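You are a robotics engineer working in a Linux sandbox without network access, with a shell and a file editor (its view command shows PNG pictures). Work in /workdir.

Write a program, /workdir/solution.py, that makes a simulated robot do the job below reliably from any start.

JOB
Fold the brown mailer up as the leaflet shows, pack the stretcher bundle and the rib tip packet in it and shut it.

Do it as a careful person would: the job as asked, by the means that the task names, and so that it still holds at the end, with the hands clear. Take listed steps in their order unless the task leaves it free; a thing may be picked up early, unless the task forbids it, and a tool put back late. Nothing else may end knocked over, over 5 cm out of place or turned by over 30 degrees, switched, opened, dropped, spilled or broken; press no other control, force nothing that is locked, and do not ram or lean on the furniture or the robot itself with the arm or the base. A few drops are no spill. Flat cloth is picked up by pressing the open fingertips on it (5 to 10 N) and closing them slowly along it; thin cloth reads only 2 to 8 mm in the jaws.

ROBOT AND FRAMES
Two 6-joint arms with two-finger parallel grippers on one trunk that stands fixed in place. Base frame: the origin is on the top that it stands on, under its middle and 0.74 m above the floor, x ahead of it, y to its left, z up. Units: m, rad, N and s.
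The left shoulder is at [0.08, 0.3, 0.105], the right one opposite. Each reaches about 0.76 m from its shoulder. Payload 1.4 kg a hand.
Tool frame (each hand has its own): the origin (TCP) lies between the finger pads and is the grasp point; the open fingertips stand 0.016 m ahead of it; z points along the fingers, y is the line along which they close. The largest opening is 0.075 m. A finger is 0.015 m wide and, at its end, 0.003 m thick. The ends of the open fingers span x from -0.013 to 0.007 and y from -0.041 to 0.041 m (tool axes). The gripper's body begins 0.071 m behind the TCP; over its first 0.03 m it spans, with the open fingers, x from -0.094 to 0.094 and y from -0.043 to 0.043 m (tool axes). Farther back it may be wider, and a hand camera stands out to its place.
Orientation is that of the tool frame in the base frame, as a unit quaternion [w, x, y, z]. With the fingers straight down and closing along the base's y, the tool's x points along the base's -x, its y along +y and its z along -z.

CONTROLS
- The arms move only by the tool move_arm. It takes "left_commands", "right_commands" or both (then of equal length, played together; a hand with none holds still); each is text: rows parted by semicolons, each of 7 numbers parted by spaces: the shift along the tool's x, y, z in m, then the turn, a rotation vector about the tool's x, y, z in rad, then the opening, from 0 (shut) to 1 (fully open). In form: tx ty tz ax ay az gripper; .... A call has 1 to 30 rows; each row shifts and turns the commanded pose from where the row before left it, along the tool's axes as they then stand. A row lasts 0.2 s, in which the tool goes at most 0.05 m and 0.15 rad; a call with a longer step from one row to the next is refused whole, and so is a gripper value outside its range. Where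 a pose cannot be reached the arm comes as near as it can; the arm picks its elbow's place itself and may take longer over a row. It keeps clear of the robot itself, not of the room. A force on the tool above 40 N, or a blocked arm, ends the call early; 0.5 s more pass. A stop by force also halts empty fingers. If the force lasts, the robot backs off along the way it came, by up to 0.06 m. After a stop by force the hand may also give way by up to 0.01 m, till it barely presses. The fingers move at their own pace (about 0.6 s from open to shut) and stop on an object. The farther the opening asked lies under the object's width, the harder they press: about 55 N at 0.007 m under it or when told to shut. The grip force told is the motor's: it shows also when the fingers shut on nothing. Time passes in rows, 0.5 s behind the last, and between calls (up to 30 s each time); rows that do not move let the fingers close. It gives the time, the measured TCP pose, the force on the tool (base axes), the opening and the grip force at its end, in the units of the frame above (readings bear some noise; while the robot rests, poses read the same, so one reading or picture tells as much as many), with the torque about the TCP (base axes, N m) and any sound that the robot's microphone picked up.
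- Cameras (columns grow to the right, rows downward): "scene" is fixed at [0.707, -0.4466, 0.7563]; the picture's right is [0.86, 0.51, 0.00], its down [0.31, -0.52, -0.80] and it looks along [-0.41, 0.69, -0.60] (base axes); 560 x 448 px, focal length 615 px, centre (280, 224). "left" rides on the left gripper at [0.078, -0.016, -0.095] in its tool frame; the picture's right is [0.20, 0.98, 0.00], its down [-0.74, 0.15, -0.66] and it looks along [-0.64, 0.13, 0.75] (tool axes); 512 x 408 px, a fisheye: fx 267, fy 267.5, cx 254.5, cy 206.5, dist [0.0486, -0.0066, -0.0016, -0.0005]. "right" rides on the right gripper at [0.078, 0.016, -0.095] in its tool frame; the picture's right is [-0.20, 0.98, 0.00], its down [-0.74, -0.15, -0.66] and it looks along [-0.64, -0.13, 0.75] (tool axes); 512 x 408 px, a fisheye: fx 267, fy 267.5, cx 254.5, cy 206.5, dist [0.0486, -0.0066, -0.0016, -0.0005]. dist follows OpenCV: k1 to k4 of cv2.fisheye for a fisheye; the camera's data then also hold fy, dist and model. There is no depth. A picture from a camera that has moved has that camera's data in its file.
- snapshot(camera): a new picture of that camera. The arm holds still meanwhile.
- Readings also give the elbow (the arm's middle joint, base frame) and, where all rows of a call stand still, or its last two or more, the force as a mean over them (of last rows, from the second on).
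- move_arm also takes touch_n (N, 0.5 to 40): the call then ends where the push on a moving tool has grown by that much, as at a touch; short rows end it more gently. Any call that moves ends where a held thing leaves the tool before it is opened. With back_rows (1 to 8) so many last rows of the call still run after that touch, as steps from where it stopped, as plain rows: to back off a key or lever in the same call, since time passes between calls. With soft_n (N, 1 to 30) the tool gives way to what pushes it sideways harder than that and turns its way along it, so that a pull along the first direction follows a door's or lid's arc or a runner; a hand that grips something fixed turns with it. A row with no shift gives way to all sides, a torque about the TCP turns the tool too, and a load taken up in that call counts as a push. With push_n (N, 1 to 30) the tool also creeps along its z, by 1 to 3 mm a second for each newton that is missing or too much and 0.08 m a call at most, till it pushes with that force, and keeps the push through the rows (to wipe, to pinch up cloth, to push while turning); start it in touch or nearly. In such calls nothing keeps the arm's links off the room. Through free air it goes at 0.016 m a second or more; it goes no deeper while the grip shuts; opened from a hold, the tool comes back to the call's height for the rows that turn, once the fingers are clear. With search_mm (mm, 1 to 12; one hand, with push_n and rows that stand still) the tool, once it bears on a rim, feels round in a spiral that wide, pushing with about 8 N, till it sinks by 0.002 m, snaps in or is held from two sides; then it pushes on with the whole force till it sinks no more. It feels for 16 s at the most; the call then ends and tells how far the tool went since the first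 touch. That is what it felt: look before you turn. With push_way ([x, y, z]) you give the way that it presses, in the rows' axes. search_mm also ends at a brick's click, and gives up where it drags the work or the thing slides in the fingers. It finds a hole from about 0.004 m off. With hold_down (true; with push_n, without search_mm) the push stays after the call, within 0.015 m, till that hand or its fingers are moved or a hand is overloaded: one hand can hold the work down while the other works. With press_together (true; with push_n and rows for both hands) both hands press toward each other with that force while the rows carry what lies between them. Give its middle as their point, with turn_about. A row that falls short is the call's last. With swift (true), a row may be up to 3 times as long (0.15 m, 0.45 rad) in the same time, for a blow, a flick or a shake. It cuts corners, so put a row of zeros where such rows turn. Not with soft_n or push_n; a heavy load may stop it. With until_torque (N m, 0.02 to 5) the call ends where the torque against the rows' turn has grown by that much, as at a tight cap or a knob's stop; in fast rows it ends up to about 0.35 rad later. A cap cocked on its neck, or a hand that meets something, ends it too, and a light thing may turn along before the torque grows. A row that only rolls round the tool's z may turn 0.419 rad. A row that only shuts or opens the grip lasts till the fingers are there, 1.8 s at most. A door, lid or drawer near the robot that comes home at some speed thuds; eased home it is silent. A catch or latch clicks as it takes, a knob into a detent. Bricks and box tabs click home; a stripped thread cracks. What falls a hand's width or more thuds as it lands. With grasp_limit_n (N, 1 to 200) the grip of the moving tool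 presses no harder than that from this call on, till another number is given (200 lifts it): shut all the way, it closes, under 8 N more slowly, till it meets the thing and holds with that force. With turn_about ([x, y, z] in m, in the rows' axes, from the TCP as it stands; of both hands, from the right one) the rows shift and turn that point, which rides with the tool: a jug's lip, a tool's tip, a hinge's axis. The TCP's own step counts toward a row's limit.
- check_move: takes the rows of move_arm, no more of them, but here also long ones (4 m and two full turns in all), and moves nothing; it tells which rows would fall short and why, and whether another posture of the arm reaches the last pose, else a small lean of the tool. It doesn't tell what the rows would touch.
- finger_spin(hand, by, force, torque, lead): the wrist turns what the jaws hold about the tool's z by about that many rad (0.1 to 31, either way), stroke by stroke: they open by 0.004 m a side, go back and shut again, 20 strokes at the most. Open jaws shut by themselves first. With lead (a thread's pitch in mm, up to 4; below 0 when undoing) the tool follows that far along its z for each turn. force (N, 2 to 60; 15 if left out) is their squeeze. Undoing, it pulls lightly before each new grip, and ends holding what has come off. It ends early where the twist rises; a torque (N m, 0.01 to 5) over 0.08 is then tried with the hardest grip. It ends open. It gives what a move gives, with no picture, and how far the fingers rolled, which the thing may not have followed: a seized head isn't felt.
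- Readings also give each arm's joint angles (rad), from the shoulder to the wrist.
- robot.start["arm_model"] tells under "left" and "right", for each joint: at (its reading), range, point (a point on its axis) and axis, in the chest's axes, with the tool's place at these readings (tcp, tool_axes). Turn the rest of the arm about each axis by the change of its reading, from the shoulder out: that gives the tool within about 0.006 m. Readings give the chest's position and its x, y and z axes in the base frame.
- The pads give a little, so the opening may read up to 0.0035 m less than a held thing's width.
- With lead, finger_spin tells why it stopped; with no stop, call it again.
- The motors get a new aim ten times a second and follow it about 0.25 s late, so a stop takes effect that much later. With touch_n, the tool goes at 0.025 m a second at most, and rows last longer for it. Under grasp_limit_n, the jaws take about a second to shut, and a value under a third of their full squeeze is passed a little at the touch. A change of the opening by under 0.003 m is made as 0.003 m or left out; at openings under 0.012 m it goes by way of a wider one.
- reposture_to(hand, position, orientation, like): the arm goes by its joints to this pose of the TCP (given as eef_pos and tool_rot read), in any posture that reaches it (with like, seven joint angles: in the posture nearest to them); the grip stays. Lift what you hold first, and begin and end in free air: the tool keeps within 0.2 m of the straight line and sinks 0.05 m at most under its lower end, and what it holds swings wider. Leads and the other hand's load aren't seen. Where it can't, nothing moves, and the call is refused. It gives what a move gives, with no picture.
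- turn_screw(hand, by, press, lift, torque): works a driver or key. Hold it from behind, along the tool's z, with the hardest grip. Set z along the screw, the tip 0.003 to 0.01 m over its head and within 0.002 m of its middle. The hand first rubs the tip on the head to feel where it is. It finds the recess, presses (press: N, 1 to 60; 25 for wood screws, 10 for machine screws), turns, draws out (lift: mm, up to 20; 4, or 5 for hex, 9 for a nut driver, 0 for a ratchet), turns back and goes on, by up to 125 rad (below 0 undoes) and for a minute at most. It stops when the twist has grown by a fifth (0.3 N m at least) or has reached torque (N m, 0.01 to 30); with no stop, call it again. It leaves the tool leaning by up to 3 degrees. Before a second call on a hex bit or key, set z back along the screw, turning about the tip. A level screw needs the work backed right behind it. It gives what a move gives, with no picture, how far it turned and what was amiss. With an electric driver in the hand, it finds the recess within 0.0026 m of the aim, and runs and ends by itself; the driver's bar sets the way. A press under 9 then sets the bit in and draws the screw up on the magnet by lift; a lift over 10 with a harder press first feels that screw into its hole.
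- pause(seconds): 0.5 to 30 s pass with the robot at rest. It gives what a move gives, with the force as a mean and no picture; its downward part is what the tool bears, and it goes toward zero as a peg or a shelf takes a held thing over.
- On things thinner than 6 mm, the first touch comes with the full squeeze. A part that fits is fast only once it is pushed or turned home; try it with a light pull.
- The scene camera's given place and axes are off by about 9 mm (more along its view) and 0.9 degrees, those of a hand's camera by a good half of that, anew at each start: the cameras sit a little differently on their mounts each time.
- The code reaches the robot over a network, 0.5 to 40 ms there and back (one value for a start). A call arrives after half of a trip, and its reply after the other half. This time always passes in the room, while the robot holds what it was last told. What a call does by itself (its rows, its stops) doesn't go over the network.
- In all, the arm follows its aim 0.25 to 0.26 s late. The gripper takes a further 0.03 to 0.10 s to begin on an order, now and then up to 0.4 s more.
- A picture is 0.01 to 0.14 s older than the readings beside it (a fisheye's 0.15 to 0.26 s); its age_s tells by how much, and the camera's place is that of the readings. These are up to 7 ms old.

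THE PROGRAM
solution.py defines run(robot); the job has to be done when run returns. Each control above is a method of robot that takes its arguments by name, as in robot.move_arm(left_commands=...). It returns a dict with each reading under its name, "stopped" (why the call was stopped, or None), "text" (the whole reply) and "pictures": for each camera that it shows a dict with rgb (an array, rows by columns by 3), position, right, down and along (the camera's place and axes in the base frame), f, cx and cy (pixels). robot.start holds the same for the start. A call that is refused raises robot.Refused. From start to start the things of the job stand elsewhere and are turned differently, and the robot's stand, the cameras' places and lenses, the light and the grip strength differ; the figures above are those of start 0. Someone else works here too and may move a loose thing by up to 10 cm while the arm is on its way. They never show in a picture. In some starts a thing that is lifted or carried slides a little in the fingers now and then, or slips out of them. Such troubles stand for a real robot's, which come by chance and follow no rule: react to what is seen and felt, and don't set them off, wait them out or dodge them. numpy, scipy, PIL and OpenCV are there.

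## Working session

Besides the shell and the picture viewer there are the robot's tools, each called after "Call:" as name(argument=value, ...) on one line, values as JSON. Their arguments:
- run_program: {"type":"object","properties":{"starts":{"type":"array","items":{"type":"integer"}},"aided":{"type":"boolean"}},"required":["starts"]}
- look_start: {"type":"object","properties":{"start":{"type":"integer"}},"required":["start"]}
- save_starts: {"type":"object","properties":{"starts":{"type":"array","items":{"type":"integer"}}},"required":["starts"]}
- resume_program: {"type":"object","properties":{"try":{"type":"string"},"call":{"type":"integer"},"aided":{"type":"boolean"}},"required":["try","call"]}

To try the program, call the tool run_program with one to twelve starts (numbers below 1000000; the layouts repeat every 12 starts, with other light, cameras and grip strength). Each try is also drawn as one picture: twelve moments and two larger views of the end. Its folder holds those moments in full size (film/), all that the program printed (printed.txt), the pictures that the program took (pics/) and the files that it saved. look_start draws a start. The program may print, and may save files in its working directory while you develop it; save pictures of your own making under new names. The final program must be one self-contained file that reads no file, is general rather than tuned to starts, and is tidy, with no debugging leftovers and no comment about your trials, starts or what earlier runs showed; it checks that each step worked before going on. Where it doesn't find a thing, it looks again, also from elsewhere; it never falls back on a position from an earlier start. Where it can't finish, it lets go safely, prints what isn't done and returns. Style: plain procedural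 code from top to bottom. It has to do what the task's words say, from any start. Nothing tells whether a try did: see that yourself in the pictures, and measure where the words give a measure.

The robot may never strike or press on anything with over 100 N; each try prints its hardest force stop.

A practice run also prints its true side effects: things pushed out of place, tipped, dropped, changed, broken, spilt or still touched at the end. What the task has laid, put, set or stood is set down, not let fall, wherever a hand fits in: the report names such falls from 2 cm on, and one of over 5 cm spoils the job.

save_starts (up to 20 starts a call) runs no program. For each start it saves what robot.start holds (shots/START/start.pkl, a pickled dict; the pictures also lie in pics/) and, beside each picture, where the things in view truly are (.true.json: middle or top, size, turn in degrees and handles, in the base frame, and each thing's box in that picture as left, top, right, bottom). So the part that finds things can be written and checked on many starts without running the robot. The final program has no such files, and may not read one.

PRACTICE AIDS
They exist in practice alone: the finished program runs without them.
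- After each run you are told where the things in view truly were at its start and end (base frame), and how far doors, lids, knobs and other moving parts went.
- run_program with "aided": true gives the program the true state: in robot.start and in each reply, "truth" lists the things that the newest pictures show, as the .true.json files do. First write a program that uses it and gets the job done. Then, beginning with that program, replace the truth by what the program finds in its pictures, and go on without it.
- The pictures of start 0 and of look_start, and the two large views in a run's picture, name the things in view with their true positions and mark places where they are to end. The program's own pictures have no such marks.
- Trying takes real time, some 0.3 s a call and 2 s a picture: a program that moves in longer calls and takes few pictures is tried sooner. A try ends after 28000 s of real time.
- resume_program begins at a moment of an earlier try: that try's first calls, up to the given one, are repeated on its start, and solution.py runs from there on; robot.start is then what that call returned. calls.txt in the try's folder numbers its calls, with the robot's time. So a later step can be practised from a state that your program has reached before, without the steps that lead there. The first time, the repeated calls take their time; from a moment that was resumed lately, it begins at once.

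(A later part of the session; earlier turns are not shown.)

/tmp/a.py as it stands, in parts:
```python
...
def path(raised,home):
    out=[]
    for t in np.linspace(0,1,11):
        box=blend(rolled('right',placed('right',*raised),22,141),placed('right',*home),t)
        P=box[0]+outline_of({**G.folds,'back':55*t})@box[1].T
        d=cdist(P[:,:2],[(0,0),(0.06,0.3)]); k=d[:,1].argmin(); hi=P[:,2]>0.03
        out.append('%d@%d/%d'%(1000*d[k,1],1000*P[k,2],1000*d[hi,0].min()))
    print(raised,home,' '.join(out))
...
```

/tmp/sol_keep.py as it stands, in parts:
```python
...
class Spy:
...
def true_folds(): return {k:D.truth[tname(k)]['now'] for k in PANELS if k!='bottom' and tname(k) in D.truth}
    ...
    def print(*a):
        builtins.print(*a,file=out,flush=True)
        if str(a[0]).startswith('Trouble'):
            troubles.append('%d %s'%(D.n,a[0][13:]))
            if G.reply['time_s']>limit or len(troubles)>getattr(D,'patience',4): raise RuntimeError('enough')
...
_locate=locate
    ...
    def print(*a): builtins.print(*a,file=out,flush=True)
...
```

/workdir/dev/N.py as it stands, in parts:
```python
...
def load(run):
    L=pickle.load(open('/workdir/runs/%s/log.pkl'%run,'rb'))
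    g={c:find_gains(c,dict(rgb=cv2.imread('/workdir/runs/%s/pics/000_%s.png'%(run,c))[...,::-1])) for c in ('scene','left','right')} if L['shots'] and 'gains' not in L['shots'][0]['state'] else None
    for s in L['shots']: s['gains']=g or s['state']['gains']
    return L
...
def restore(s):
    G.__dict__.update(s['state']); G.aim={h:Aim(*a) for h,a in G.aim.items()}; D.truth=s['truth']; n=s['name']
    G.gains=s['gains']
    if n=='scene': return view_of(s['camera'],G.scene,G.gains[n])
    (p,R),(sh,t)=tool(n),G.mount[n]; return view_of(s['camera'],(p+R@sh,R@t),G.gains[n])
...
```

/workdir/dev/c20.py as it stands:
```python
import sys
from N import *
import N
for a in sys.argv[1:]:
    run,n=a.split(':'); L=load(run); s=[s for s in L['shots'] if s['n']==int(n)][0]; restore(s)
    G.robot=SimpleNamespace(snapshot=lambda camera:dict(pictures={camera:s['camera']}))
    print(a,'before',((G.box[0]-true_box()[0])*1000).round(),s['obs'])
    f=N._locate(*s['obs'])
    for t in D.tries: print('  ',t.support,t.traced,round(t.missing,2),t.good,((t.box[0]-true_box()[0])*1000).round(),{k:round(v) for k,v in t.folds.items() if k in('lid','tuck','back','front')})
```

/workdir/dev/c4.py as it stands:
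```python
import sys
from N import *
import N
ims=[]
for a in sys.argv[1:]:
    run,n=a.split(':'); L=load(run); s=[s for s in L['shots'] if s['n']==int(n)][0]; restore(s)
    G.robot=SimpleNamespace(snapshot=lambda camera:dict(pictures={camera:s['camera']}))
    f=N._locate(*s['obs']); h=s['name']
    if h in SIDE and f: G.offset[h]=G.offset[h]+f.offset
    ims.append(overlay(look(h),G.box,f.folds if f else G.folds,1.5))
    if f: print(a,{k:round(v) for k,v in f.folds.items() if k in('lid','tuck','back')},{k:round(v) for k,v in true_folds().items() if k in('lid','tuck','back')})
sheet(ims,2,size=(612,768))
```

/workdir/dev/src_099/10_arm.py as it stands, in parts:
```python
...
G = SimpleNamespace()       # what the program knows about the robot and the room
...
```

```bash
cd /workdir/dev && python3 c20.py 104_start238:399 104_start238:374; python3 c4.py 104_start238:399; cat N.py; cat c33.py
```

```text
104_start238:399 before [74. 14. -0.] ('scene', ('lid',), False)
   0 1 0.57 False [74. 14. -0.] {'front': 88, 'back': 88, 'lid': 94, 'tuck': 90}
   0 1 0.57 False [74. 14. -0.] {'front': 88, 'back': 88, 'lid': 94, 'tuck': 90}
   268 303 0.02 True [ 1.  0. -0.] {'front': 88, 'back': 88, 'lid': 91, 'tuck': 90}
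   0 1 0.47 False [74. 14. -0.] {'front': 88, 'back': 88, 'lid': -11, 'tuck': 90}
   268 294 0.02 True [ 1. -0. -1.] {'front': 89, 'back': 88, 'lid': 93, 'tuck': 90}
104_start238:374 before [23. -4.  0.] ('scene', ('lid',), False)
   169 294 0.03 True [ 6. -1.  0.] {'front': 86, 'back': 88, 'lid': 90, 'tuck': 90}
   175 301 0.03 True [ 6. -1.  0.] {'front': 84, 'back': 88, 'lid': 89, 'tuck': 90}
   166 295 0.03 True [ 6. -1.  0.] {'front': 86, 'back': 88, 'lid': 90, 'tuck': 90}
   194 313 0.04 True [ 6. -1.  0.] {'front': 82, 'back': 88, 'lid': 71, 'tuck': 90}
   184 313 0.03 True [ 6. -1.  0.] {'front': 84, 'back': 88, 'lid': 70, 'tuck': 90}
104_start238:399 {'back': 88, 'lid': 94, 'tuck': 90} {'back': 91, 'lid': 52, 'tuck': 64}
import glob,json,pickle
for _f in sorted(glob.glob('/workdir/src/[1-8]*.py'))+['/workdir/dev/dbg.py']: exec(compile(open(_f).read(),_f,'exec'))
def load(run):
    L=pickle.load(open('/workdir/runs/%s/log.pkl'%run,'rb'))
    g={c:find_gains(c,dict(rgb=cv2.imread('/workdir/runs/%s/pics/000_%s.png'%(run,c))[...,::-1])) for c in ('scene','left','right')} if L['shots'] and 'gains' not in L['shots'][0]['state'] else None
    for s in L['shots']: s['gains']=g or s['state']['gains']
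    return L
G.goods={}; G.wood=np.zeros((1,1),np.float32)
def restore(s):
    G.__dict__.update(s['state']); G.aim={h:Aim(*a) for h,a in G.aim.items()}; D.truth=s['truth']; n=s['name']
    G.gains=s['gains']
    if n=='scene': return view_of(s['camera'],G.scene,G.gains[n])
    (p,R),(sh,t)=tool(n),G.mount[n]; return view_of(s['camera'],(p+R@sh,R@t),G.gains[n])
def overlay(view,box,folds,scale=1,col=(255,0,255),im=None):
    if im is None: im=cv2.resize(view.camera['rgb'],None,fx=scale,fy=scale,interpolation=cv2.INTER_CUBIC)
    for k,(p,R) in panel_poses(box,folds).items():
        o=PANELS[k].outline; pts=np.vstack([np.linspace(a,b,12) for a,b in zip(o,np.roll(o,-1,0))])
        uv=(project(view,np.column_stack([pts,np.full(len(pts),CARD/2)])@R.T+p)+0.5)*scale-0.5
        for a,b in zip(uv[:-1],uv[1:]):
            if max(np.abs(a).max(),np.abs(b).max())<700*scale: cv2.line(im,tuple((a*16).astype(int)),tuple((b*16).astype(int)),col,1,cv2.LINE_AA,4)
    return im
def sheet(ims,cols,path='/workdir/pics/m.png',size=None):
    H,W=size or ims[0].shape[:2]; ims=[cv2.resize(i,(W,H),interpolation=cv2.INTER_AREA) for i in ims]
    ims=ims+[ims[0]*0+255]*(-len(ims)%cols); cv2.imwrite(path,np.vstack([np.hstack(ims[i:i+cols]) for i in range(0,len(ims),cols)])[...,::-1])
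# last scene picture of each try, cropped round the mailer
import sys,json
from N import *
ims=[]
for run in sorted(glob.glob('/workdir/runs/%s_*'%sys.argv[1])):
    f=sorted(glob.glob(run+'/pics/*_scene.png'))[-1]; cam=json.load(open(f[:-4]+'.json')); im=cv2.imread(f)[...,::-1]
    v=SimpleNamespace(camera=cam,p=np.array(cam['position']),R=np.column_stack([cam['right'],cam['down'],cam['along']]))
    u,w=project(v,V(0.278,0.0 if cam['position'][1]>0 else 0.025,0.035)).astype(int)
    c=cv2.resize(cv2.getRectSubPix(np.ascontiguousarray(im),(220,170),(float(u),float(w))),None,fx=1.9,fy=1.9,interpolation=cv2.INTER_CUBIC)
    cv2.putText(c,run.split('start')[-1],(5,22),0,0.8,(255,255,0),2); ims.append(c)
sheet(ims,4)
```

View /workdir/pics/m.png

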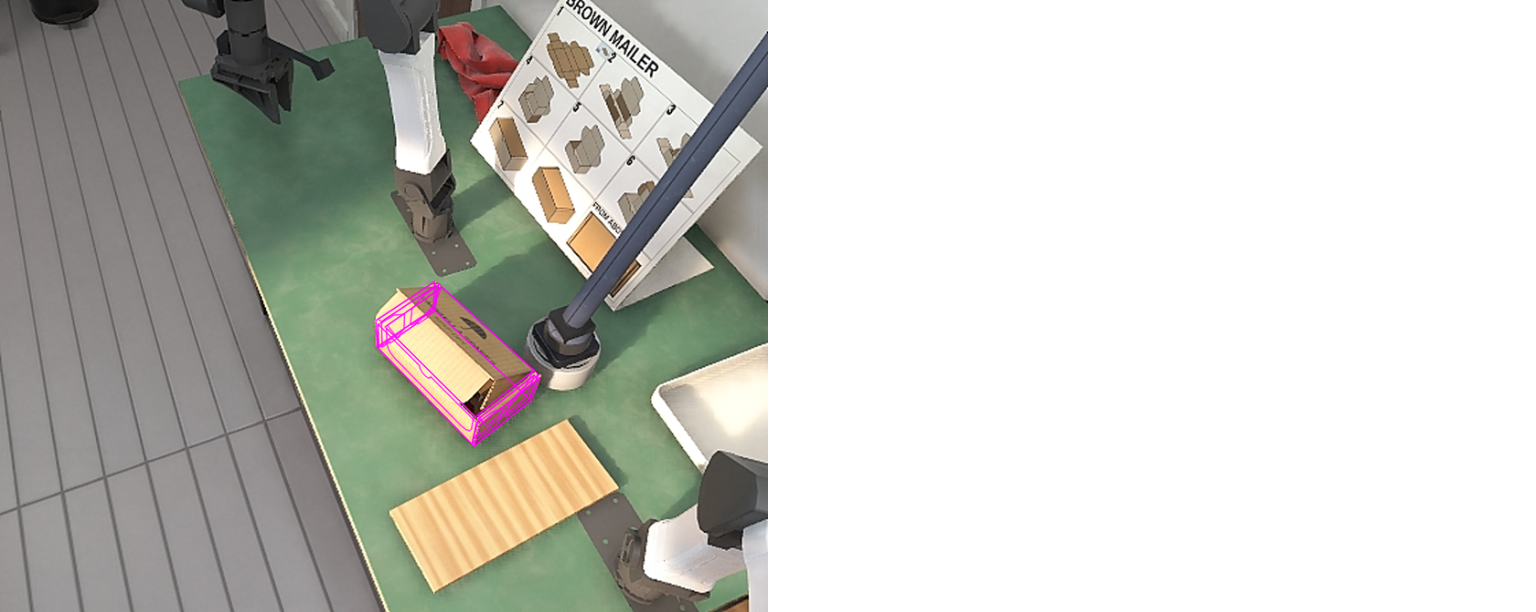

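```bash
cd /workdir/dev && cat dbg.py | head -120; ls ../runs | cut -d_ -f1 | sort -u | tail -25 | tr '\n' ' '; nproc
```

```text
# ---- practice wrapper (never in the final program)
import pickle, traceback
D=SimpleNamespace(shown={},n=0,truth={},log=[],shots=[])
SHORT={'front':'fw','back':'bw','lid':'l','tuck':'lt','front ear':'fe','back ear':'be','outer':'ow','top':'wt','inner':'iw','wing':'lw'}
LONG={'front':'front wall','back':'back wall','lid':'lid','tuck':'tuck flap','front ear':'front ear','back ear':'back ear','outer':'outer wall','top':'wall top','inner':'inner wall','wing':'lid wing'}
def tname(k):
    s,_,r=k.partition(' ')
    return 'brown mailer '+(OTHER[s]+' '+LONG[r] if s in SIDE else LONG.get(k,''))
def sname(k):
    s,_,r=k.partition(' '); return s[0].upper()+SHORT[r] if s in SIDE else SHORT[k]
def note(r):
    for t in r.get('truth') or []: D.truth[t['name']]=dict(t,n=D.n)
def strip(r): return {k:v for k,v in r.items() if k not in('pictures',)}
class Spy:
    def __init__(s,r): s.r=r; s.start=r.start; s.Refused=r.Refused; note(r.start)
    def __getattr__(s,name):
        def f(**k):
            D.n+=1; r=getattr(s.r,name)(**k); note(r)
            if name=='snapshot':
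                c=k['camera']; D.shots.append(dict(n=D.n,name=c,camera=r['pictures'][c],truth=dict(D.truth),state=state(),tag=getattr(D,'tag',''),obs=getattr(D,'obs',None)))
            else:
                D.log.append(dict(n=D.n,name=name,r=strip(r),command=dict(getattr(G,'command',{})),truth=dict(D.truth)))
                for kk,v in r.items():
                    if v and ('reach' in kk or kk=='stopped' or 'sound' in kk or 'heard' in kk): print('  !',D.n,kk,str(v)[:160])
            return r
        return f
def state(): return pickle.loads(pickle.dumps({k:(strip(v) if k=='reply' else {h:tuple(a) for h,a in v.items()} if k=='aim' else None if k=='carried' else v) for k,v in G.__dict__.items() if k!='robot'}))
def true_box():
    m=D.truth['brown mailer']; R=Rz(rad(m['yaw']-90)); A=[];B=[]
    for k in ('front','back','lid','tuck','left outer','right outer','left top','right top','left inner','right inner'):
        t=D.truth.get(tname(k))
        if t and t.get('n')==m.get('n'): A.append(t['axis']); B.append(PANELS[k].axis)
    if m['tilt']>0 and len(A)>1 and np.linalg.matrix_rank(np.array(B))>1: R=Rotation.align_vectors(A,B)[0].as_matrix()
    p=V(*m['centre'])-R@V(0,0,0.0015)+getattr(G,'dbg_shift',0)
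    if m['centre'][2]<0.0025: p[2]=0
    return p,R
def true_folds(): return {k:D.truth[tname(k)]['now'] for k in PANELS if k!='bottom' and tname(k) in D.truth}
def use_truth(): G.box=true_box(); G.folds=true_folds()
def st(tag='',*hands):
    s='%d %s'%(D.n,tag)
    if D.truth:
        c,B=true_box(); s+=' box %d,%d,%d th %.0f'%(*(1000*c).round(),heading_of(B))+(' pitch %.0f roll %.0f'%(-deg(B[2,0]),deg(B[2,1])) if B[2,2]<0.9998 else '')+' |'
        s+=' '.join('%s=%.0f%s'%(sname(k),a,'?'*(D.truth[tname(k)].get('n',0)<D.n)) for k,a in true_folds().items() if abs(a)>1.5 and (tag.startswith('==') or tag=='FAILED' or abs(a-D.shown.get(k,0))>1.5))
        D.shown.update({k:a for k,a in true_folds().items() if abs(a-D.shown.get(k,0))>1.5})
    for h in hands:
        p,R=tool(h); c,B=G.box or (ZERO,np.eye(3)); a=G.aim[h]
        s+=' | %s tip %s err %s %.0fdeg w%.1f'%(h[0],(B.T@(p+R@TIP-c)*1000).round().astype(int),(B.T@(p-a.p)*1000).round().astype(int),deg(np.linalg.norm(turn_of(R@a.R.T))),1000*width(h))
    print(s)
def chk():
    c,B=true_box(); print('   est err mm',((G.box[0]-c)*1000).round(1),'deg',deg(turn_of(G.box[1]@B.T)).round(1))
def dbg_good(name,h,hold,way,pose):
    print(name,h,hold,way,(1000*(pose[0]-D.truth[name]['centre']-G.dbg_shift)).round(1) if name in D.truth else '')
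def info():
    G.dbg_shift=0
    if D.truth: chk(); G.dbg_shift=(G.box[0]-true_box()[0])*[1,1,0]
    print('edge',round(G.edge,3),G.first,G.parking,[deg(G.offset[h]).round(1).tolist() for h in SIDE])
def save(tag):
    pickle.dump(dict(state(),n=D.n,truth=D.truth),open('s%d.pkl'%D.n,'wb')); st('== '+tag+' done t=%.0f'%G.reply['time_s'])
def practice(robot,first=0,last=99,resume=None,extra=[],limit=1500):
    global print
    import builtins
    out=open('log.txt','w'); troubles=[]
    def print(*a):
        builtins.print(*a,file=out,flush=True)
        if str(a[0]).startswith('Trouble'):
            troubles.append('%d %s'%(D.n,a[0][13:]))
            if G.reply['time_s']>limit or len(troubles)>getattr(D,'patience',4): raise RuntimeError('enough')
    robot=Spy(robot); D.live=True; end='all done'
    try:
        if resume:
            if '*' in resume:
                import glob
                resume=[f[14:-4] for f in sorted(glob.glob('/workdir/runs/%s.pkl'%resume)) for r in [pickle.load(open(f,'rb'))['reply']] if abs(r['time_s']-robot.start['time_s'])<0.3 and np.allclose(r['left_eef_pos']+r['right_eef_pos'],list(robot.start['left_eef_pos'])+list(robot.start['right_eef_pos']),atol=2e-3)][-1]; print('resume',resume)
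            s=pickle.load(open('/workdir/runs/%s.pkl'%resume,'rb')); D.n=s.pop('n'); D.truth={**s.pop('truth'),**D.truth}; G.__dict__.update(s); G.robot=robot
            G.aim={h:Aim(*a) for h,a in G.aim.items()}; G.parking=s.get('parking',dict(left=50,right=50))
        else:
            D.tag='start'; wake(robot); calibrate(); info(); find_goods(); save('start')
        for k,step in list(enumerate(steps()))[first:last]:
            D.tag=step[0]; attempt(*step); save('%d %s'%(k,step[0]))
        for step in extra: D.tag=step.__name__; step(); save(D.tag)
    except Exception as e: print(traceback.format_exc()[-500:]); st('FAILED','left','right'); end='FAILED in %s: %r'%(D.tag,e)
    finally: builtins.print(end,D.n,troubles); pickle.dump(dict(log=D.log,shots=D.shots),open('log.pkl','wb'))

_locate=locate
def locate(camera,names,tilted):
    """vision, compared with the truth"""
    D.obs=(camera,names,tilted); before=G.box
    f=_locate(camera,names,tilted); D.obs=None
    if not getattr(D,'live',False): return f
    s='   %d %s'%(D.n,camera[0].upper())+(' %d/%d m%.2f'%(f.support,f.traced,f.missing) if f else ' NOT FOUND '+' '.join('%d/%d m%.2f'%(f.support,f.traced,f.missing) for f in D.tries))
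    if f: s+=' moved %.0f'%(1000*np.linalg.norm(G.box[0]-before[0]))
    if f and D.truth:
        c,B=true_box(); F=true_folds()
        s+=' err %s %.1f '%(((G.box[0]-c)*1000).round().astype(int),deg(turn_of(G.box[1]@B.T))[2])+' '.join('%s%+.0f'%(sname(n),G.folds[n]-v) for n,v in F.items() if abs(G.folds[n]-v)>(3 if n in names else 9))
    if f and camera in SIDE: s+=' dq %s'%deg(f.offset).round(1)
    print(s); return f
def rewind(robot,run,call):
    """the state right after a call in the middle of a step"""
    L=pickle.load(open('/workdir/runs/%s/log.pkl'%run,'rb')); s=[s for s in L['shots'] if s['n']<=call][-1]
    G.__dict__.update(s['state']); G.aim={h:Aim(*a) for h,a in G.aim.items()}; G.parking=s['state'].get('parking',dict(left=50,right=50))
    if s['obs']:
        class Still:
            def snapshot(self,camera): return dict(pictures={camera:s['camera']})
        G.robot=Still(); f=_locate(*s['obs'])
        if f and s['name'] in SIDE: G.offset[s['name']]=G.offset[s['name']]+f.offset
    e=[e for e in L['log'] if e['n']<=call][-1]; G.reply=e['r']; G.command=dict(e['command']); G.robot=robot; D.n=call; D.truth={**e['truth'],**D.truth}
    for h in SIDE:
        if np.linalg.norm(G.command[h][0]-s['state']['command'][h][0])>1e-4: G.aim[h]=Aim(*tool(h))
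def trial(robot,run,call,*jobs):
    global print
    import builtins
    out=open('log.txt','w')
    def print(*a): builtins.print(*a,file=out,flush=True)
    robot=Spy(robot); rewind(robot,run,call); D.live=True; D.tag='trial'
    try:
        for job in jobs: job()
    except Exception as e: print(traceback.format_exc()[-500:]); st('FAILED','left','right')
    finally: pickle.dump(dict(log=D.log,shots=D.shots),open('log.pkl','wb'))
076 080 081 082 083 084 085 086 087 088 089 090 091 092 094 095 096 097 098 099 100 101 102 103 104 2
```

```bash
cd /workdir/dev && cat > c34.py <<'E'
# both hypotheses on the final lid checks
import sys,os
from N import *
import N
for pat in sys.argv[1:]:
  for d in sorted(glob.glob('/workdir/runs/%s*'%pat)):
    run=os.path.basename(d)
    if not os.path.exists(d+'/log.pkl'): continue
    L=load(run)
    for s in L['shots']:
        if s['obs']!=('scene',('lid',),False) or not s['truth']: continue
        out=[]
        for lid,tuck in ((90,90),(52,58)):
            restore(s); G.robot=SimpleNamespace(snapshot=lambda camera:dict(pictures={camera:s['camera']}))
            if lid<90 and box: G.box=box
            G.folds.update(lid=lid,tuck=tuck)
            f=N._locate('scene',('lid',) if lid==90 else ('lid','tuck'),False); box=G.box if f else None
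            out.append('%d/%d m%.2f l%.0f t%.0f'%(f.support,f.traced,f.missing,G.folds['lid'],G.folds['tuck']) if f else 'none')
        T=true_folds(); print(run,s['n'],'true %.0f %.0f'%(T['lid'],T['tuck']),' | '.join(out),flush=True)
E
(timeout 500 python3 c34.py 104 103 101 100 > /tmp/a.txt 2>&1 &  timeout 500 python3 c34.py 098 097 096 095 092 091 090 > /tmp/b.txt 2>&1; wait); cat /tmp/a.txt /tmp/b.txt
```

```text
104_start238 374 true 52 52 199/324 m0.03 l62 t90 | 259/303 m0.05 l55 t60
104_start238 399 true 52 64 266/292 m0.02 l94 t90 | 327/351 m0.03 l54 t64
103_start238 400 true 88 92 426/450 m0.05 l84 t90 | 423/450 m0.04 l84 t91
101_start221 393 true 91 88 228/310 m0.07 l88 t90 | 197/264 m0.06 l96 t83
101_start228 362 true 91 88 248/346 m0.05 l86 t90 | 303/404 m0.05 l75 t79
101_start229 423 true 91 88 346/418 m0.04 l89 t90 | 327/398 m0.04 l100 t79
101_start230 357 true 91 88 324/347 m0.04 l88 t90 | 364/409 m0.04 l70 t82
101_start231 379 true 91 88 383/393 m0.03 l86 t90 | 396/402 m0.03 l90 t84
101_start232 374 true 91 88 334/349 m0.03 l82 t90 | 372/387 m0.02 l81 t87
101_start233 389 true 91 88 219/271 m0.06 l91 t90 | 185/253 m0.10 l44 t89
101_start234 380 true 91 88 377/449 m0.05 l83 t90 | 379/450 m0.05 l83 t90
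101_start235 395 true 91 88 357/392 m0.04 l85 t90 | 405/429 m0.04 l86 t87
101_start236 395 true 91 88 386/417 m0.05 l86 t90 | 423/433 m0.04 l86 t87
101_start237 398 true 91 88 365/381 m0.04 l83 t90 | 400/420 m0.04 l83 t82
100_start216 367 true 91 88 337/362 m0.03 l94 t90 | 401/424 m0.03 l85 t79
100_start217 386 true 91 88 262/328 m0.03 l94 t90 | 275/345 m0.04 l77 t82
100_start218 358 true 91 88 328/353 m0.03 l86 t90 | 342/358 m0.03 l94 t84
100_start219 376 true 91 88 410/431 m0.03 l80 t90 | 410/434 m0.02 l79 t89
100_start220 366 true 91 88 384/409 m0.04 l85 t90 | 425/448 m0.04 l85 t88
100_start222 372 true 91 88 369/438 m0.06 l88 t90 | 336/404 m0.05 l100 t79
100_start223 408 true 91 88 351/389 m0.05 l84 t90 | 399/427 m0.05 l83 t88
100_start224 383 true 91 88 390/407 m0.03 l85 t90 | 392/410 m0.03 l85 t89
100_start225 396 true 91 88 388/405 m0.05 l84 t90 | 428/437 m0.05 l83 t87
100_start226 383 true 91 88 397/418 m0.04 l86 t90 | 435/456 m0.04 l86 t88
100_start227 363 true 91 88 416/465 m0.03 l87 t90 | 403/438 m0.03 l96 t82
098_start97 398 true 52 51 190/213 m0.01 l55 t90 | 207/241 m0.02 l55 t56
097_start97 398 true 52 51 190/212 m0.01 l55 t90 | 207/241 m0.02 l55 t56
097_start97 424 true 53 48 319/347 m0.04 l57 t90 | 338/367 m0.04 l57 t51
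097_start97 446 true 54 50 321/353 m0.03 l58 t90 | 334/359 m0.03 l58 t55
097_start97 468 true 54 53 304/380 m0.03 l58 t90 | 299/371 m0.03 l58 t61
097_start97 490 true 54 53 318/405 m0.03 l65 t90 | 292/380 m0.03 l59 t58
095_start120 366 true 91 88 190/227 m0.04 l83 t90 | 194/239 m0.04 l78 t82
095_start121 392 true 91 88 229/272 m0.03 l86 t90 | 205/248 m0.03 l92 t96
095_start122 362 true 92 88 129/161 m0.05 l82 t90 | 63/79 m0.10 l58 t82
095_start126 398 true 91 88 327/383 m0.05 l88 t90 | 303/373 m0.06 l95 t84
095_start127 401 true 91 88 299/347 m0.07 l89 t90 | 308/356 m0.07 l100 t79
095_start130 380 true 91 88 385/405 m0.04 l86 t90 | 397/417 m0.04 l94 t83
095_start131 363 true 91 88 126/151 m0.06 l98 t90 | 161/185 m0.07 l77 t93
095_start133 390 true 91 88 330/367 m0.02 l87 t90 | 362/408 m0.03 l86 t86
095_start142 387 true 91 88 364/375 m0.04 l88 t90 | 374/384 m0.04 l95 t83
095_start65 407 true 91 88 317/433 m0.03 l89 t90 | 320/424 m0.03 l100 t78
095_start70 379 true 91 88 367/383 m0.04 l87 t90 | 403/426 m0.04 l87 t82
095_start97 398 true 52 51 186/214 m0.02 l55 t90 | 208/243 m0.02 l55 t56
095_start97 413 true 53 48 330/349 m0.04 l57 t90 | 349/374 m0.03 l57 t50
[ WARN:0@72.490] global loadsave.cpp:275 findDecoder imread_('/workdir/runs/092_start70/pics/000_scene.png'): can't open/read file: check file path/integrity
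Traceback (most recent call last):
  File "/workdir/dev/c34.py", line 9, in <module>
    L=load(run)
  File "/workdir/dev/N.py", line 5, in load
    g={c:find_gains(c,dict(rgb=cv2.imread('/workdir/runs/%s/pics/000_%s.png'%(run,c))[...,::-1])) for c in ('scene','left','right')} if L['shots'] and 'gains' not in L['shots'][0]['state'] else None
                               ~~~~~~~~~~~~~~~~~~~~~~~~~~~~~~~~~~~~~~~~~~~~~~~~~~~~~~^^^^^^^^^^
TypeError: 'NoneType' object is not subscriptable
```

```bash
cd /workdir && cat src/10_arm*
```

```text
"""Fold the mailer, pack the two goods in it and shut it."""
import itertools
import re
from collections import namedtuple
from types import SimpleNamespace

import cv2
import numpy as np
from scipy.optimize import least_squares
from scipy.spatial.distance import cdist
from scipy.spatial.transform import Rotation

rad, deg = np.radians, np.degrees
SIDE = {'left': 1, 'right': -1}
OTHER = {'left': 'right', 'right': 'left'}
X, Y, Z = np.eye(3)
ZERO = np.zeros(3)
G = SimpleNamespace()       # what the program knows about the robot and the room


class Failed(Exception):
    """A step did not work."""


# ---------------------------------------------------------------- geometry

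def V(*values):
    return np.array(values, float)


def unit(v):
    return v / (np.linalg.norm(v, axis=-1, keepdims=True) + 1e-12)


def sind(a):
    return np.sin(rad(a))


def cosd(a):
    return np.cos(rad(a))


def Rx(a):
    c, s = np.cos(a), np.sin(a)
    return np.array([[1, 0, 0], [0, c, -s], [0, s, c]])


def Ry(a):
    c, s = np.cos(a), np.sin(a)
    return np.array([[c, 0, s], [0, 1, 0], [-s, 0, c]])


def Rz(a):
    c, s = np.cos(a), np.sin(a)
    return np.array([[c, -s, 0], [s, c, 0], [0, 0, 1]])


def heading_of(R):
    return deg(np.arctan2(R[1, 0], R[0, 0]))


def turn_of(R):
    return Rotation.from_matrix(R).as_rotvec()


def turned(v):
    return Rotation.from_rotvec(v).as_matrix()


def frame(z, y):
    """Tool axes with the fingers along z, closing as nearly along y as they can."""
    z = unit(z)
    y = unit(y - z * (y @ z))
    return np.column_stack([np.cross(y, z), y, z])


def downward(heading, lean=0, toward=None):
    """Fingers down, the camera's side facing away from `heading`; the tips lean `toward` a heading (degrees)."""
    toward = heading if toward is None else toward
    return turned(rad(lean) * V(sind(toward), -cosd(toward), 0)) @ Rz(rad(heading)) @ Ry(np.pi)


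# ---------------------------------------------------------------- the arms

JOINT_LOW = V(-2.583, -1.536, 0.48, -1.536, 0.035, -2.059)
JOINT_HIGH = V(3.019, 2.059, 3.054, 1.536, 3.107, 2.059)
STIFFNESS = V(80, 80, 80, 10, 11, 10)       # N m / rad
UPPER_ARM, FOREARM, WRIST, HAND = 0.264, V(-0.06, 0, 0.245), 0.074, V(0.044, 0, 0.1663)
TIP = V(0.002, 0, 0.015)                    # the shut fingers' end, in the tool frame


def foot(h):
    return V(0.06, 0.3 * SIDE[h], 0.105)


def links(h, q):
    """Each joint's point and axis, and the tool's pose."""
    s = SIDE[h]
    R1 = Rz(-s * q[0])
    R2 = R1 @ Ry(q[1])
    R3 = R2 @ Ry(q[2])
    R4 = R3 @ Ry(q[3])
    R5 = R4 @ Rx(-s * (q[4] - np.pi / 2))
    R6 = R5 @ Rz(-s * q[5])
    p2 = foot(h) + 0.02 * R1[:, 0]
    p3 = p2 + UPPER_ARM * R2[:, 2]
    p4 = p3 + R3 @ FOREARM
    p5 = p4 + WRIST * R4[:, 2]
    axes = [-s * Z, R2[:, 1], R2[:, 1], R2[:, 1], -s * R4[:, 0], -s * R6[:, 2]]
    return np.array([foot(h), p2, p3, p4, p5, p5]), np.array(axes), p5 + R6 @ HAND, R6


def fk(h, q):
    return links(h, q)[2:]


def ik(h, p, R):
    """The joint angles for a tool pose."""
    s = SIDE[h]
    d = p - R @ HAND - foot(h)
    yaw = np.arctan2(d[1], d[0])
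    M = Rz(-yaw) @ R
    pitch = np.arctan2(M[0, 2], M[2, 2]) % (2 * np.pi)
    M = Ry(-pitch) @ M
    side = np.arctan2(-M[1, 2], M[2, 2])
    M = Rx(-side) @ M
    r, z = np.hypot(d[0], d[1]) - 0.02 - WRIST * np.sin(pitch), d[2] - WRIST * np.cos(pitch)
    fore = np.linalg.norm(FOREARM)
    stretch = (r * r + z * z - UPPER_ARM ** 2 - fore ** 2) / (2 * UPPER_ARM * fore)
    bend = np.arccos(np.clip(stretch, -1, 1))
    q2 = np.arctan2(r, z) - np.arctan2(fore * np.sin(bend), UPPER_ARM + fore * np.cos(bend))
    q3 = bend + np.arctan2(-FOREARM[0], FOREARM[2])
    return V(-s * yaw, q2, q3, pitch - q2 - q3, np.pi / 2 - s * side, -s * np.arctan2(M[1, 0], M[0, 0]))


def balls(h, q):
    """The arm as a set of balls: middle and radius."""
    points, axes, p, R = links(h, q)
    elbow, wrist = points[2], points[3]
    found = [[*(elbow + (wrist - elbow) * t), 0.05] for t in (0, 0.25, 0.5, 0.75)]
    found += [[*wrist, 0.042], [*(points[4] + 0.068 * SIDE[h] * axes[4]), 0.043]]
    for x, z, radius in ((-44, -170, 40), (-44, -125, 36), (-70, -85, 46), (-20, -85, 46), (84, -105, 22),
                         (35, -110, 15), (-25, -45, 32), (-3, -5, 18)):
        found.append([*(p + R @ V(x, 0, z) / 1000), radius / 1000])
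    return np.array(found)


def margins(h, q):
    """How much room an arm has, in m: to its joints' limits, the trunk and both arms' feet."""
    body = balls(h, q)[4:]
    posts = np.array([(0, 0, 0.045), (*foot(h)[:2], 0.095), (*foot(OTHER[h])[:2], 0.05)])
    gaps = np.linalg.norm(body[:, None, :2] - posts[:, :2], axis=-1) - body[:, 3:] - posts[:, 2]
    gaps[0, 1] = 1          # the wrist can't get at its own foot
    return np.r_[(q - JOINT_LOW) / 4, (JOINT_HIGH - q) / 4, gaps.min(0)]


def room(h, aim):
    return margins(h, orders(h, aim)).min()


def gap(a, b):
    """The least distance between two sets of balls."""
    return (cdist(a[:, :3], b[:, :3]) - a[:, 3:] - b[:, 3]).min()


def apart(left, right):
    """The gap between the two arms at their aims."""
    return gap(*(balls(h, ik(h, aim.p, aim.R)) for h, aim in zip(SIDE, (left, right))))


def read_pose(h):
    w, x, y, z = G.reply[h + '_tool_rot']
    return np.array(G.reply[h + '_eef_pos']), Rotation.from_quat([x, y, z, w]).as_matrix()


def read_joints(h):
    return ik(h, *read_pose(h))


def tool(h):
    """Where the tool truly is: the joints' readings are off by G.offset."""
    return fk(h, read_joints(h) + G.offset[h])


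def width(h):
    return G.reply[h + '_width']


# A true tool pose, the opening (None: as it is), and the force and torque that the tool is to exert there.
Aim = namedtuple('Aim', 'p R grip force torque', defaults=(None, ZERO, ZERO))


def orders(h, aim):
    """The joint readings to ask for, such that the soft arm stands at the aim under its load."""
    q = ik(h, aim.p, aim.R)
    points, axes, _, _ = links(h, q)
    load = (axes * (np.cross(aim.p - points, aim.force) + aim.torque)).sum(1)
    return q + load / STIFFNESS - G.offset[h]


def command_for(h, aim):
    """The pose to ask for, given way a little where the arm has no room for the aim."""
    q = orders(h, aim)
    p, R = fk(h, q)

    def errors(q):
        point, axes = fk(h, q)
        return np.r_[point - p, 0.1 * turn_of(axes @ R.T), 10 * np.minimum(0, margins(h, q) - 0.008)]

    return (p, R) if margins(h, q).min() > 0.008 else fk(h, least_squares(errors, q, max_nfev=30).x)


def set_offset(h, offset):
    """Take other joint offsets for an arm that stands in free air."""
    G.offset[h] = offset
    G.aim[h] = Aim(*fk(h, ik(h, *G.command[h]) + offset))


def between(a, b, t):
    def mix(u, v):
        return u + (v - u) * t
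    return Aim(mix(a.p, b.p), a.R @ turned(t * turn_of(a.R.T @ b.R)), b.grip,
               mix(a.force, b.force), mix(a.torque, b.torque))


def rows_needed(a, b, step):
    """How many rows take pose a to pose b, at `step` m or 3 * `step` rad a row."""
    far = max(np.linalg.norm(b[0] - a[0]), np.linalg.norm(turn_of(a[1].T @ b[1])) / 3)
    return max(1, int(np.ceil(far / step)))


def row_text(start, end, grip):
    (p, R), (q, Q) = start, end
    return ' '.join('%.6f' % v for v in (*R.T @ (q - p), *turn_of(R.T @ Q), grip))


def play(tracks, **options):
    """Send each hand's list of aims as rows."""
    plan = []
    now = dict(G.command)
    for number, aims in enumerate(zip(*tracks.values())):
        poses = {h: command_for(h, aim) for h, aim in zip(tracks, aims)}
        n = max(rows_needed(now[h], poses[h], 0.047) for h in tracks)
        plan += [(number, {h: between(Aim(*now[h]), Aim(*poses[h], aim.grip), (i + 1) / n) for h, aim in zip(tracks, aims)})
                 for i in range(n)]
        now.update(poses)
    while plan:
        part, plan, rows = plan[:30], plan[30:], {h: [] for h in tracks}
        for _, row in part:
            for h, aim in row.items():
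                G.grip[h] = G.grip[h] if aim.grip is None else aim.grip
                rows[h].append(row_text(G.command[h], aim[:2], G.grip[h]))
                G.command[h] = aim[:2]
        G.reply = G.robot.move_arm(**{h + '_commands': ';'.join(rows[h]) for h in rows}, **options)
        G.heard += str(G.reply.get('heard', ''))
        stop = G.reply['stopped'] or ''
        trouble = stop or next((str(v) for k, v in G.reply.items() if 'reach' in k), None)
        if trouble:
            found, short = re.search(r'row (\d+)', trouble), re.search(r'short by ([\d.]+) m and ([\d.]+) rad', trouble)
            number, row = part[min(int(found[1]), len(part)) - 1 if found else -1]
            # A stop takes the arms' pressure off: their commands are then their readings.
            slack = [h for h in SIDE if h in tracks or stop and np.linalg.norm(G.reply[h + '_contact_force']) < 2]
            G.command.update({h: read_pose(h) for h in slack})
            if short and float(short[1]) < 0.001:
                G.command.update({h: (row[h].p, G.command[h][1]) for h in tracks})
            push = max(np.linalg.norm(aims[number].force) for aims in tracks.values())
            if short and float(short[1]) < 0.025 and float(short[2]) < 0.2 or stop and push > (3 if 'blocked' in stop else 15):
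                number += 1         # near enough, or pressing as it should
            elif 'left the tool' not in stop:
                G.aim.update({h: Aim(*tool(h)) for h in slack})
                raise Failed('a move ended early: %s' % trouble)
            count = min(len(aims[number:]) for aims in tracks.values())
            play({h: tracks[h][number:] if h in tracks else [G.aim[h]] * max(1, count)
                  for h in slack if count or h not in tracks}, **options)
            break
    for h in tracks:
        G.aim[h] = tracks[h][-1]._replace(grip=None)


def move(step=0.04, options={}, **ways):
    """Take one hand or both along straight lines through their aims (equally many for both)."""
    tracks = {h: [] for h in ways}
    last = dict(G.aim)
    for aims in zip(*ways.values()):
        n = max(rows_needed(last[h], aim, step) for h, aim in zip(ways, aims))
        for h, aim in zip(ways, aims):
            tracks[h] += [between(last[h], aim, (i + 1) / n) for i in range(n)]
            last[h] = aim
    play(tracks, **options)


def go(h, *aims, step=0.04, **options):
    move(step, options, **{h: aims})


def follow(h, aims, enough=None, limit=7.0):
    """Go through aims on the mailer, pushing harder where this soft arm, or the one that holds it, gives way.

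    Ends as soon as the tool's pose is `enough`, and tells whether it came so far."""
    held, extra = tool(OTHER[h])[0], ZERO
    for aim in aims:
        go(h, aim._replace(force=aim.force + extra), step=0.01)
        st('follow %s' % extra.round(1), h)
        p, R = tool(h)
        p = p - (tool(OTHER[h])[0] - held)
        if enough and enough(p, R):
            return True
        points, axes, _, _ = links(h, ik(h, aim.p, aim.R))
        levers = np.cross(axes, aim.p - points)
        extra = extra + 0.8 * np.linalg.solve(levers.T / STIFFNESS @ levers, aim.p - p)
        extra *= limit / max(limit, np.linalg.norm(extra))
    return False


FINGER_BALLS = np.array([(1, 1, 11, 6), (-3, 2, 0, 10), (-10, 4, -17, 16), (-8, 9, -40, 16), (-36, 9, -42, 18),
                         (-8, 11, -62, 16), (-42, 11, -62, 16), (-76, 11, -60, 19)]) / 1000
BODY_BALLS = np.array([(x, y, -86, 23) for x in (-76, -43, -10) for y in (-24, 24)] + [(84, 16, -105, 21), (84, -16, -105, 21),
                      (55, 0, -108, 16), (25, 0, -112, 14), (-44, 0, -125, 34), (-44, 0, -165, 36)]) / 1000


def fine_balls(h, q, opening, load=0.0):
    """The arm as smaller balls; what it holds stands out by `load` on either side."""
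    fingers = FINGER_BALLS + opening * V(0, 0.0375, 0, 0)
    held = np.linspace((-load, 0, 0.01, 0.02), (load, 0, 0.01, 0.02), 7 * (load > 0))
    hand, (p, R) = np.vstack([fingers, fingers * [1, -1, 1, 1], BODY_BALLS, held]), fk(h, q)
    return np.vstack([balls(h, q)[:6], np.column_stack([p + hand[:, :3] @ R.T, hand[:, 3]])])


def clearance(h, q, opening, obstacles, load=0.0):
    """How far an arm is from the table and from some balls."""
    arm = fine_balls(h, q, opening, load)
    return min(gap(arm, obstacles), (arm[:, 2] - arm[:, 3] + (arm[:, 0] - arm[:, 3] > G.edge)).min())


def route(h, aim, load):
    """Joint angles on a way to an aim that stays clear of the mailer, the goods and the other arm.

    A load is carried above the table."""
    start, end, other = (ik(g, a.p, a.R) for g, a in ((h, G.aim[h]), (h, aim), (OTHER[h], G.aim[OTHER[h]])))
    obstacles = np.vstack([things_in_the_way(), balls(OTHER[h], other)])
    opening = G.grip[h] if aim.grip is None else aim.grip

    def free(q):
        p, R = fk(h, q)
        return V(clearance(h, q, opening, obstacles, load), room(h, Aim(p, R)), G.edge - p[0] if load else 1)

    def through(corners):
        corners = [start, *corners, end]
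        return [q for a, b in zip(corners, corners[1:]) for q in np.linspace(a, b, 2 + int(np.abs(b - a).max() / 0.05))[1:]]

    def search(random):
        """Two corners are drawn by chance, at first ever farther from the straight way and then around the best ones."""
        best = -9, None
        for number, spread in enumerate((*np.linspace(0, 0.5, 300), *np.linspace(0.15, 0.02, 400))):
            noise = spread * (random.normal(size=6) + random.normal(size=(2, 6)) / 2) * V(0.5, 0.7, 0.7, 1, 0.6, 0.6)
            shares = np.sort(random.uniform(0.1, 0.9, (2, 1)), 0)
            corners = noise + (start + (end - start) * shares if number < 300 else best[1])
            way, worst = through(corners), 9
            for k in random.permutation(len(way)):
                needed = np.minimum(*(spare + 0.05 * np.abs(way[k] - q).max() for spare, q in zip(ends, (start, end))))
                worst = min(worst, (free(way[k]) - np.minimum(needed, 0.025)).min())
                if worst < best[0]:
                    break
            best = max(best, (worst, corners), key=lambda found: found[0])
            if best[0] > -0.003:
                break
        return best

    ends, best = (free(start), free(end)), (-9, None)
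    for seed in range(5):
        if best[0] < -0.011:
            best = max(best, search(np.random.default_rng(seed)), key=lambda found: found[0])
    if best[0] < -0.011: print('   tight route', h, round(1000 * best[0]), (1000 * np.array(ends)).round().tolist())  # dbg
    if load and best[0] < -0.022:
        raise Failed('the %s hand finds no free way for its load' % h)
    return through(best[1])[::-2][::-1]


def swing(h, aim, load=0.0):
    """Go through free air by the joints, which avoids their limits on the way."""
    set_offset(h, G.calibrated[h])
    play({h: [Aim(*fk(h, q), aim.grip) for q in route(h, aim, load)]})


def set_grip(h, opening, **options):
    play({h: [G.aim[h]._replace(grip=opening)]}, **options)


def shifted(aim, by):
    return aim._replace(p=aim.p + by)


def backed(aim, distance):
    """The aim drawn back along its fingers."""
    return shifted(aim, -distance * aim.R[:, 2])


def anchor(h, aim):
    """Go to an aim in free air in a way that also tells exactly what the arm's command is."""
    p, R = command_for(h, aim)
    x, y, z, w = Rotation.from_matrix(R).as_quat().tolist()
    G.reply = G.robot.reposture_to(hand=h, position=p.tolist(), orientation=[w, x, y, z])
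    G.command[h], G.aim[h] = (p, R), aim._replace(grip=None)


def for_hand(h, p, R):
    """Poses are written for the right hand; the left one takes their mirror image."""
    M = np.diag([1.0, -SIDE[h], 1.0])
    return M @ p, M @ R @ M


def out_of_the_way(h, angle):
    """The aim of an arm swung out to its own side by an angle."""
    return Aim(*for_hand(h, V(0.06 + 0.285 * cosd(angle), -0.3 - 0.285 * sind(angle), 0.13), downward(5 - angle)))


def parked(h):
    return out_of_the_way(h, G.parking[h])


def park(h):
    swing(h, parked(h))
    if np.linalg.norm(G.command[h][0] - read_pose(h)[0]) > 0.007:
        anchor(h, parked(h))
```

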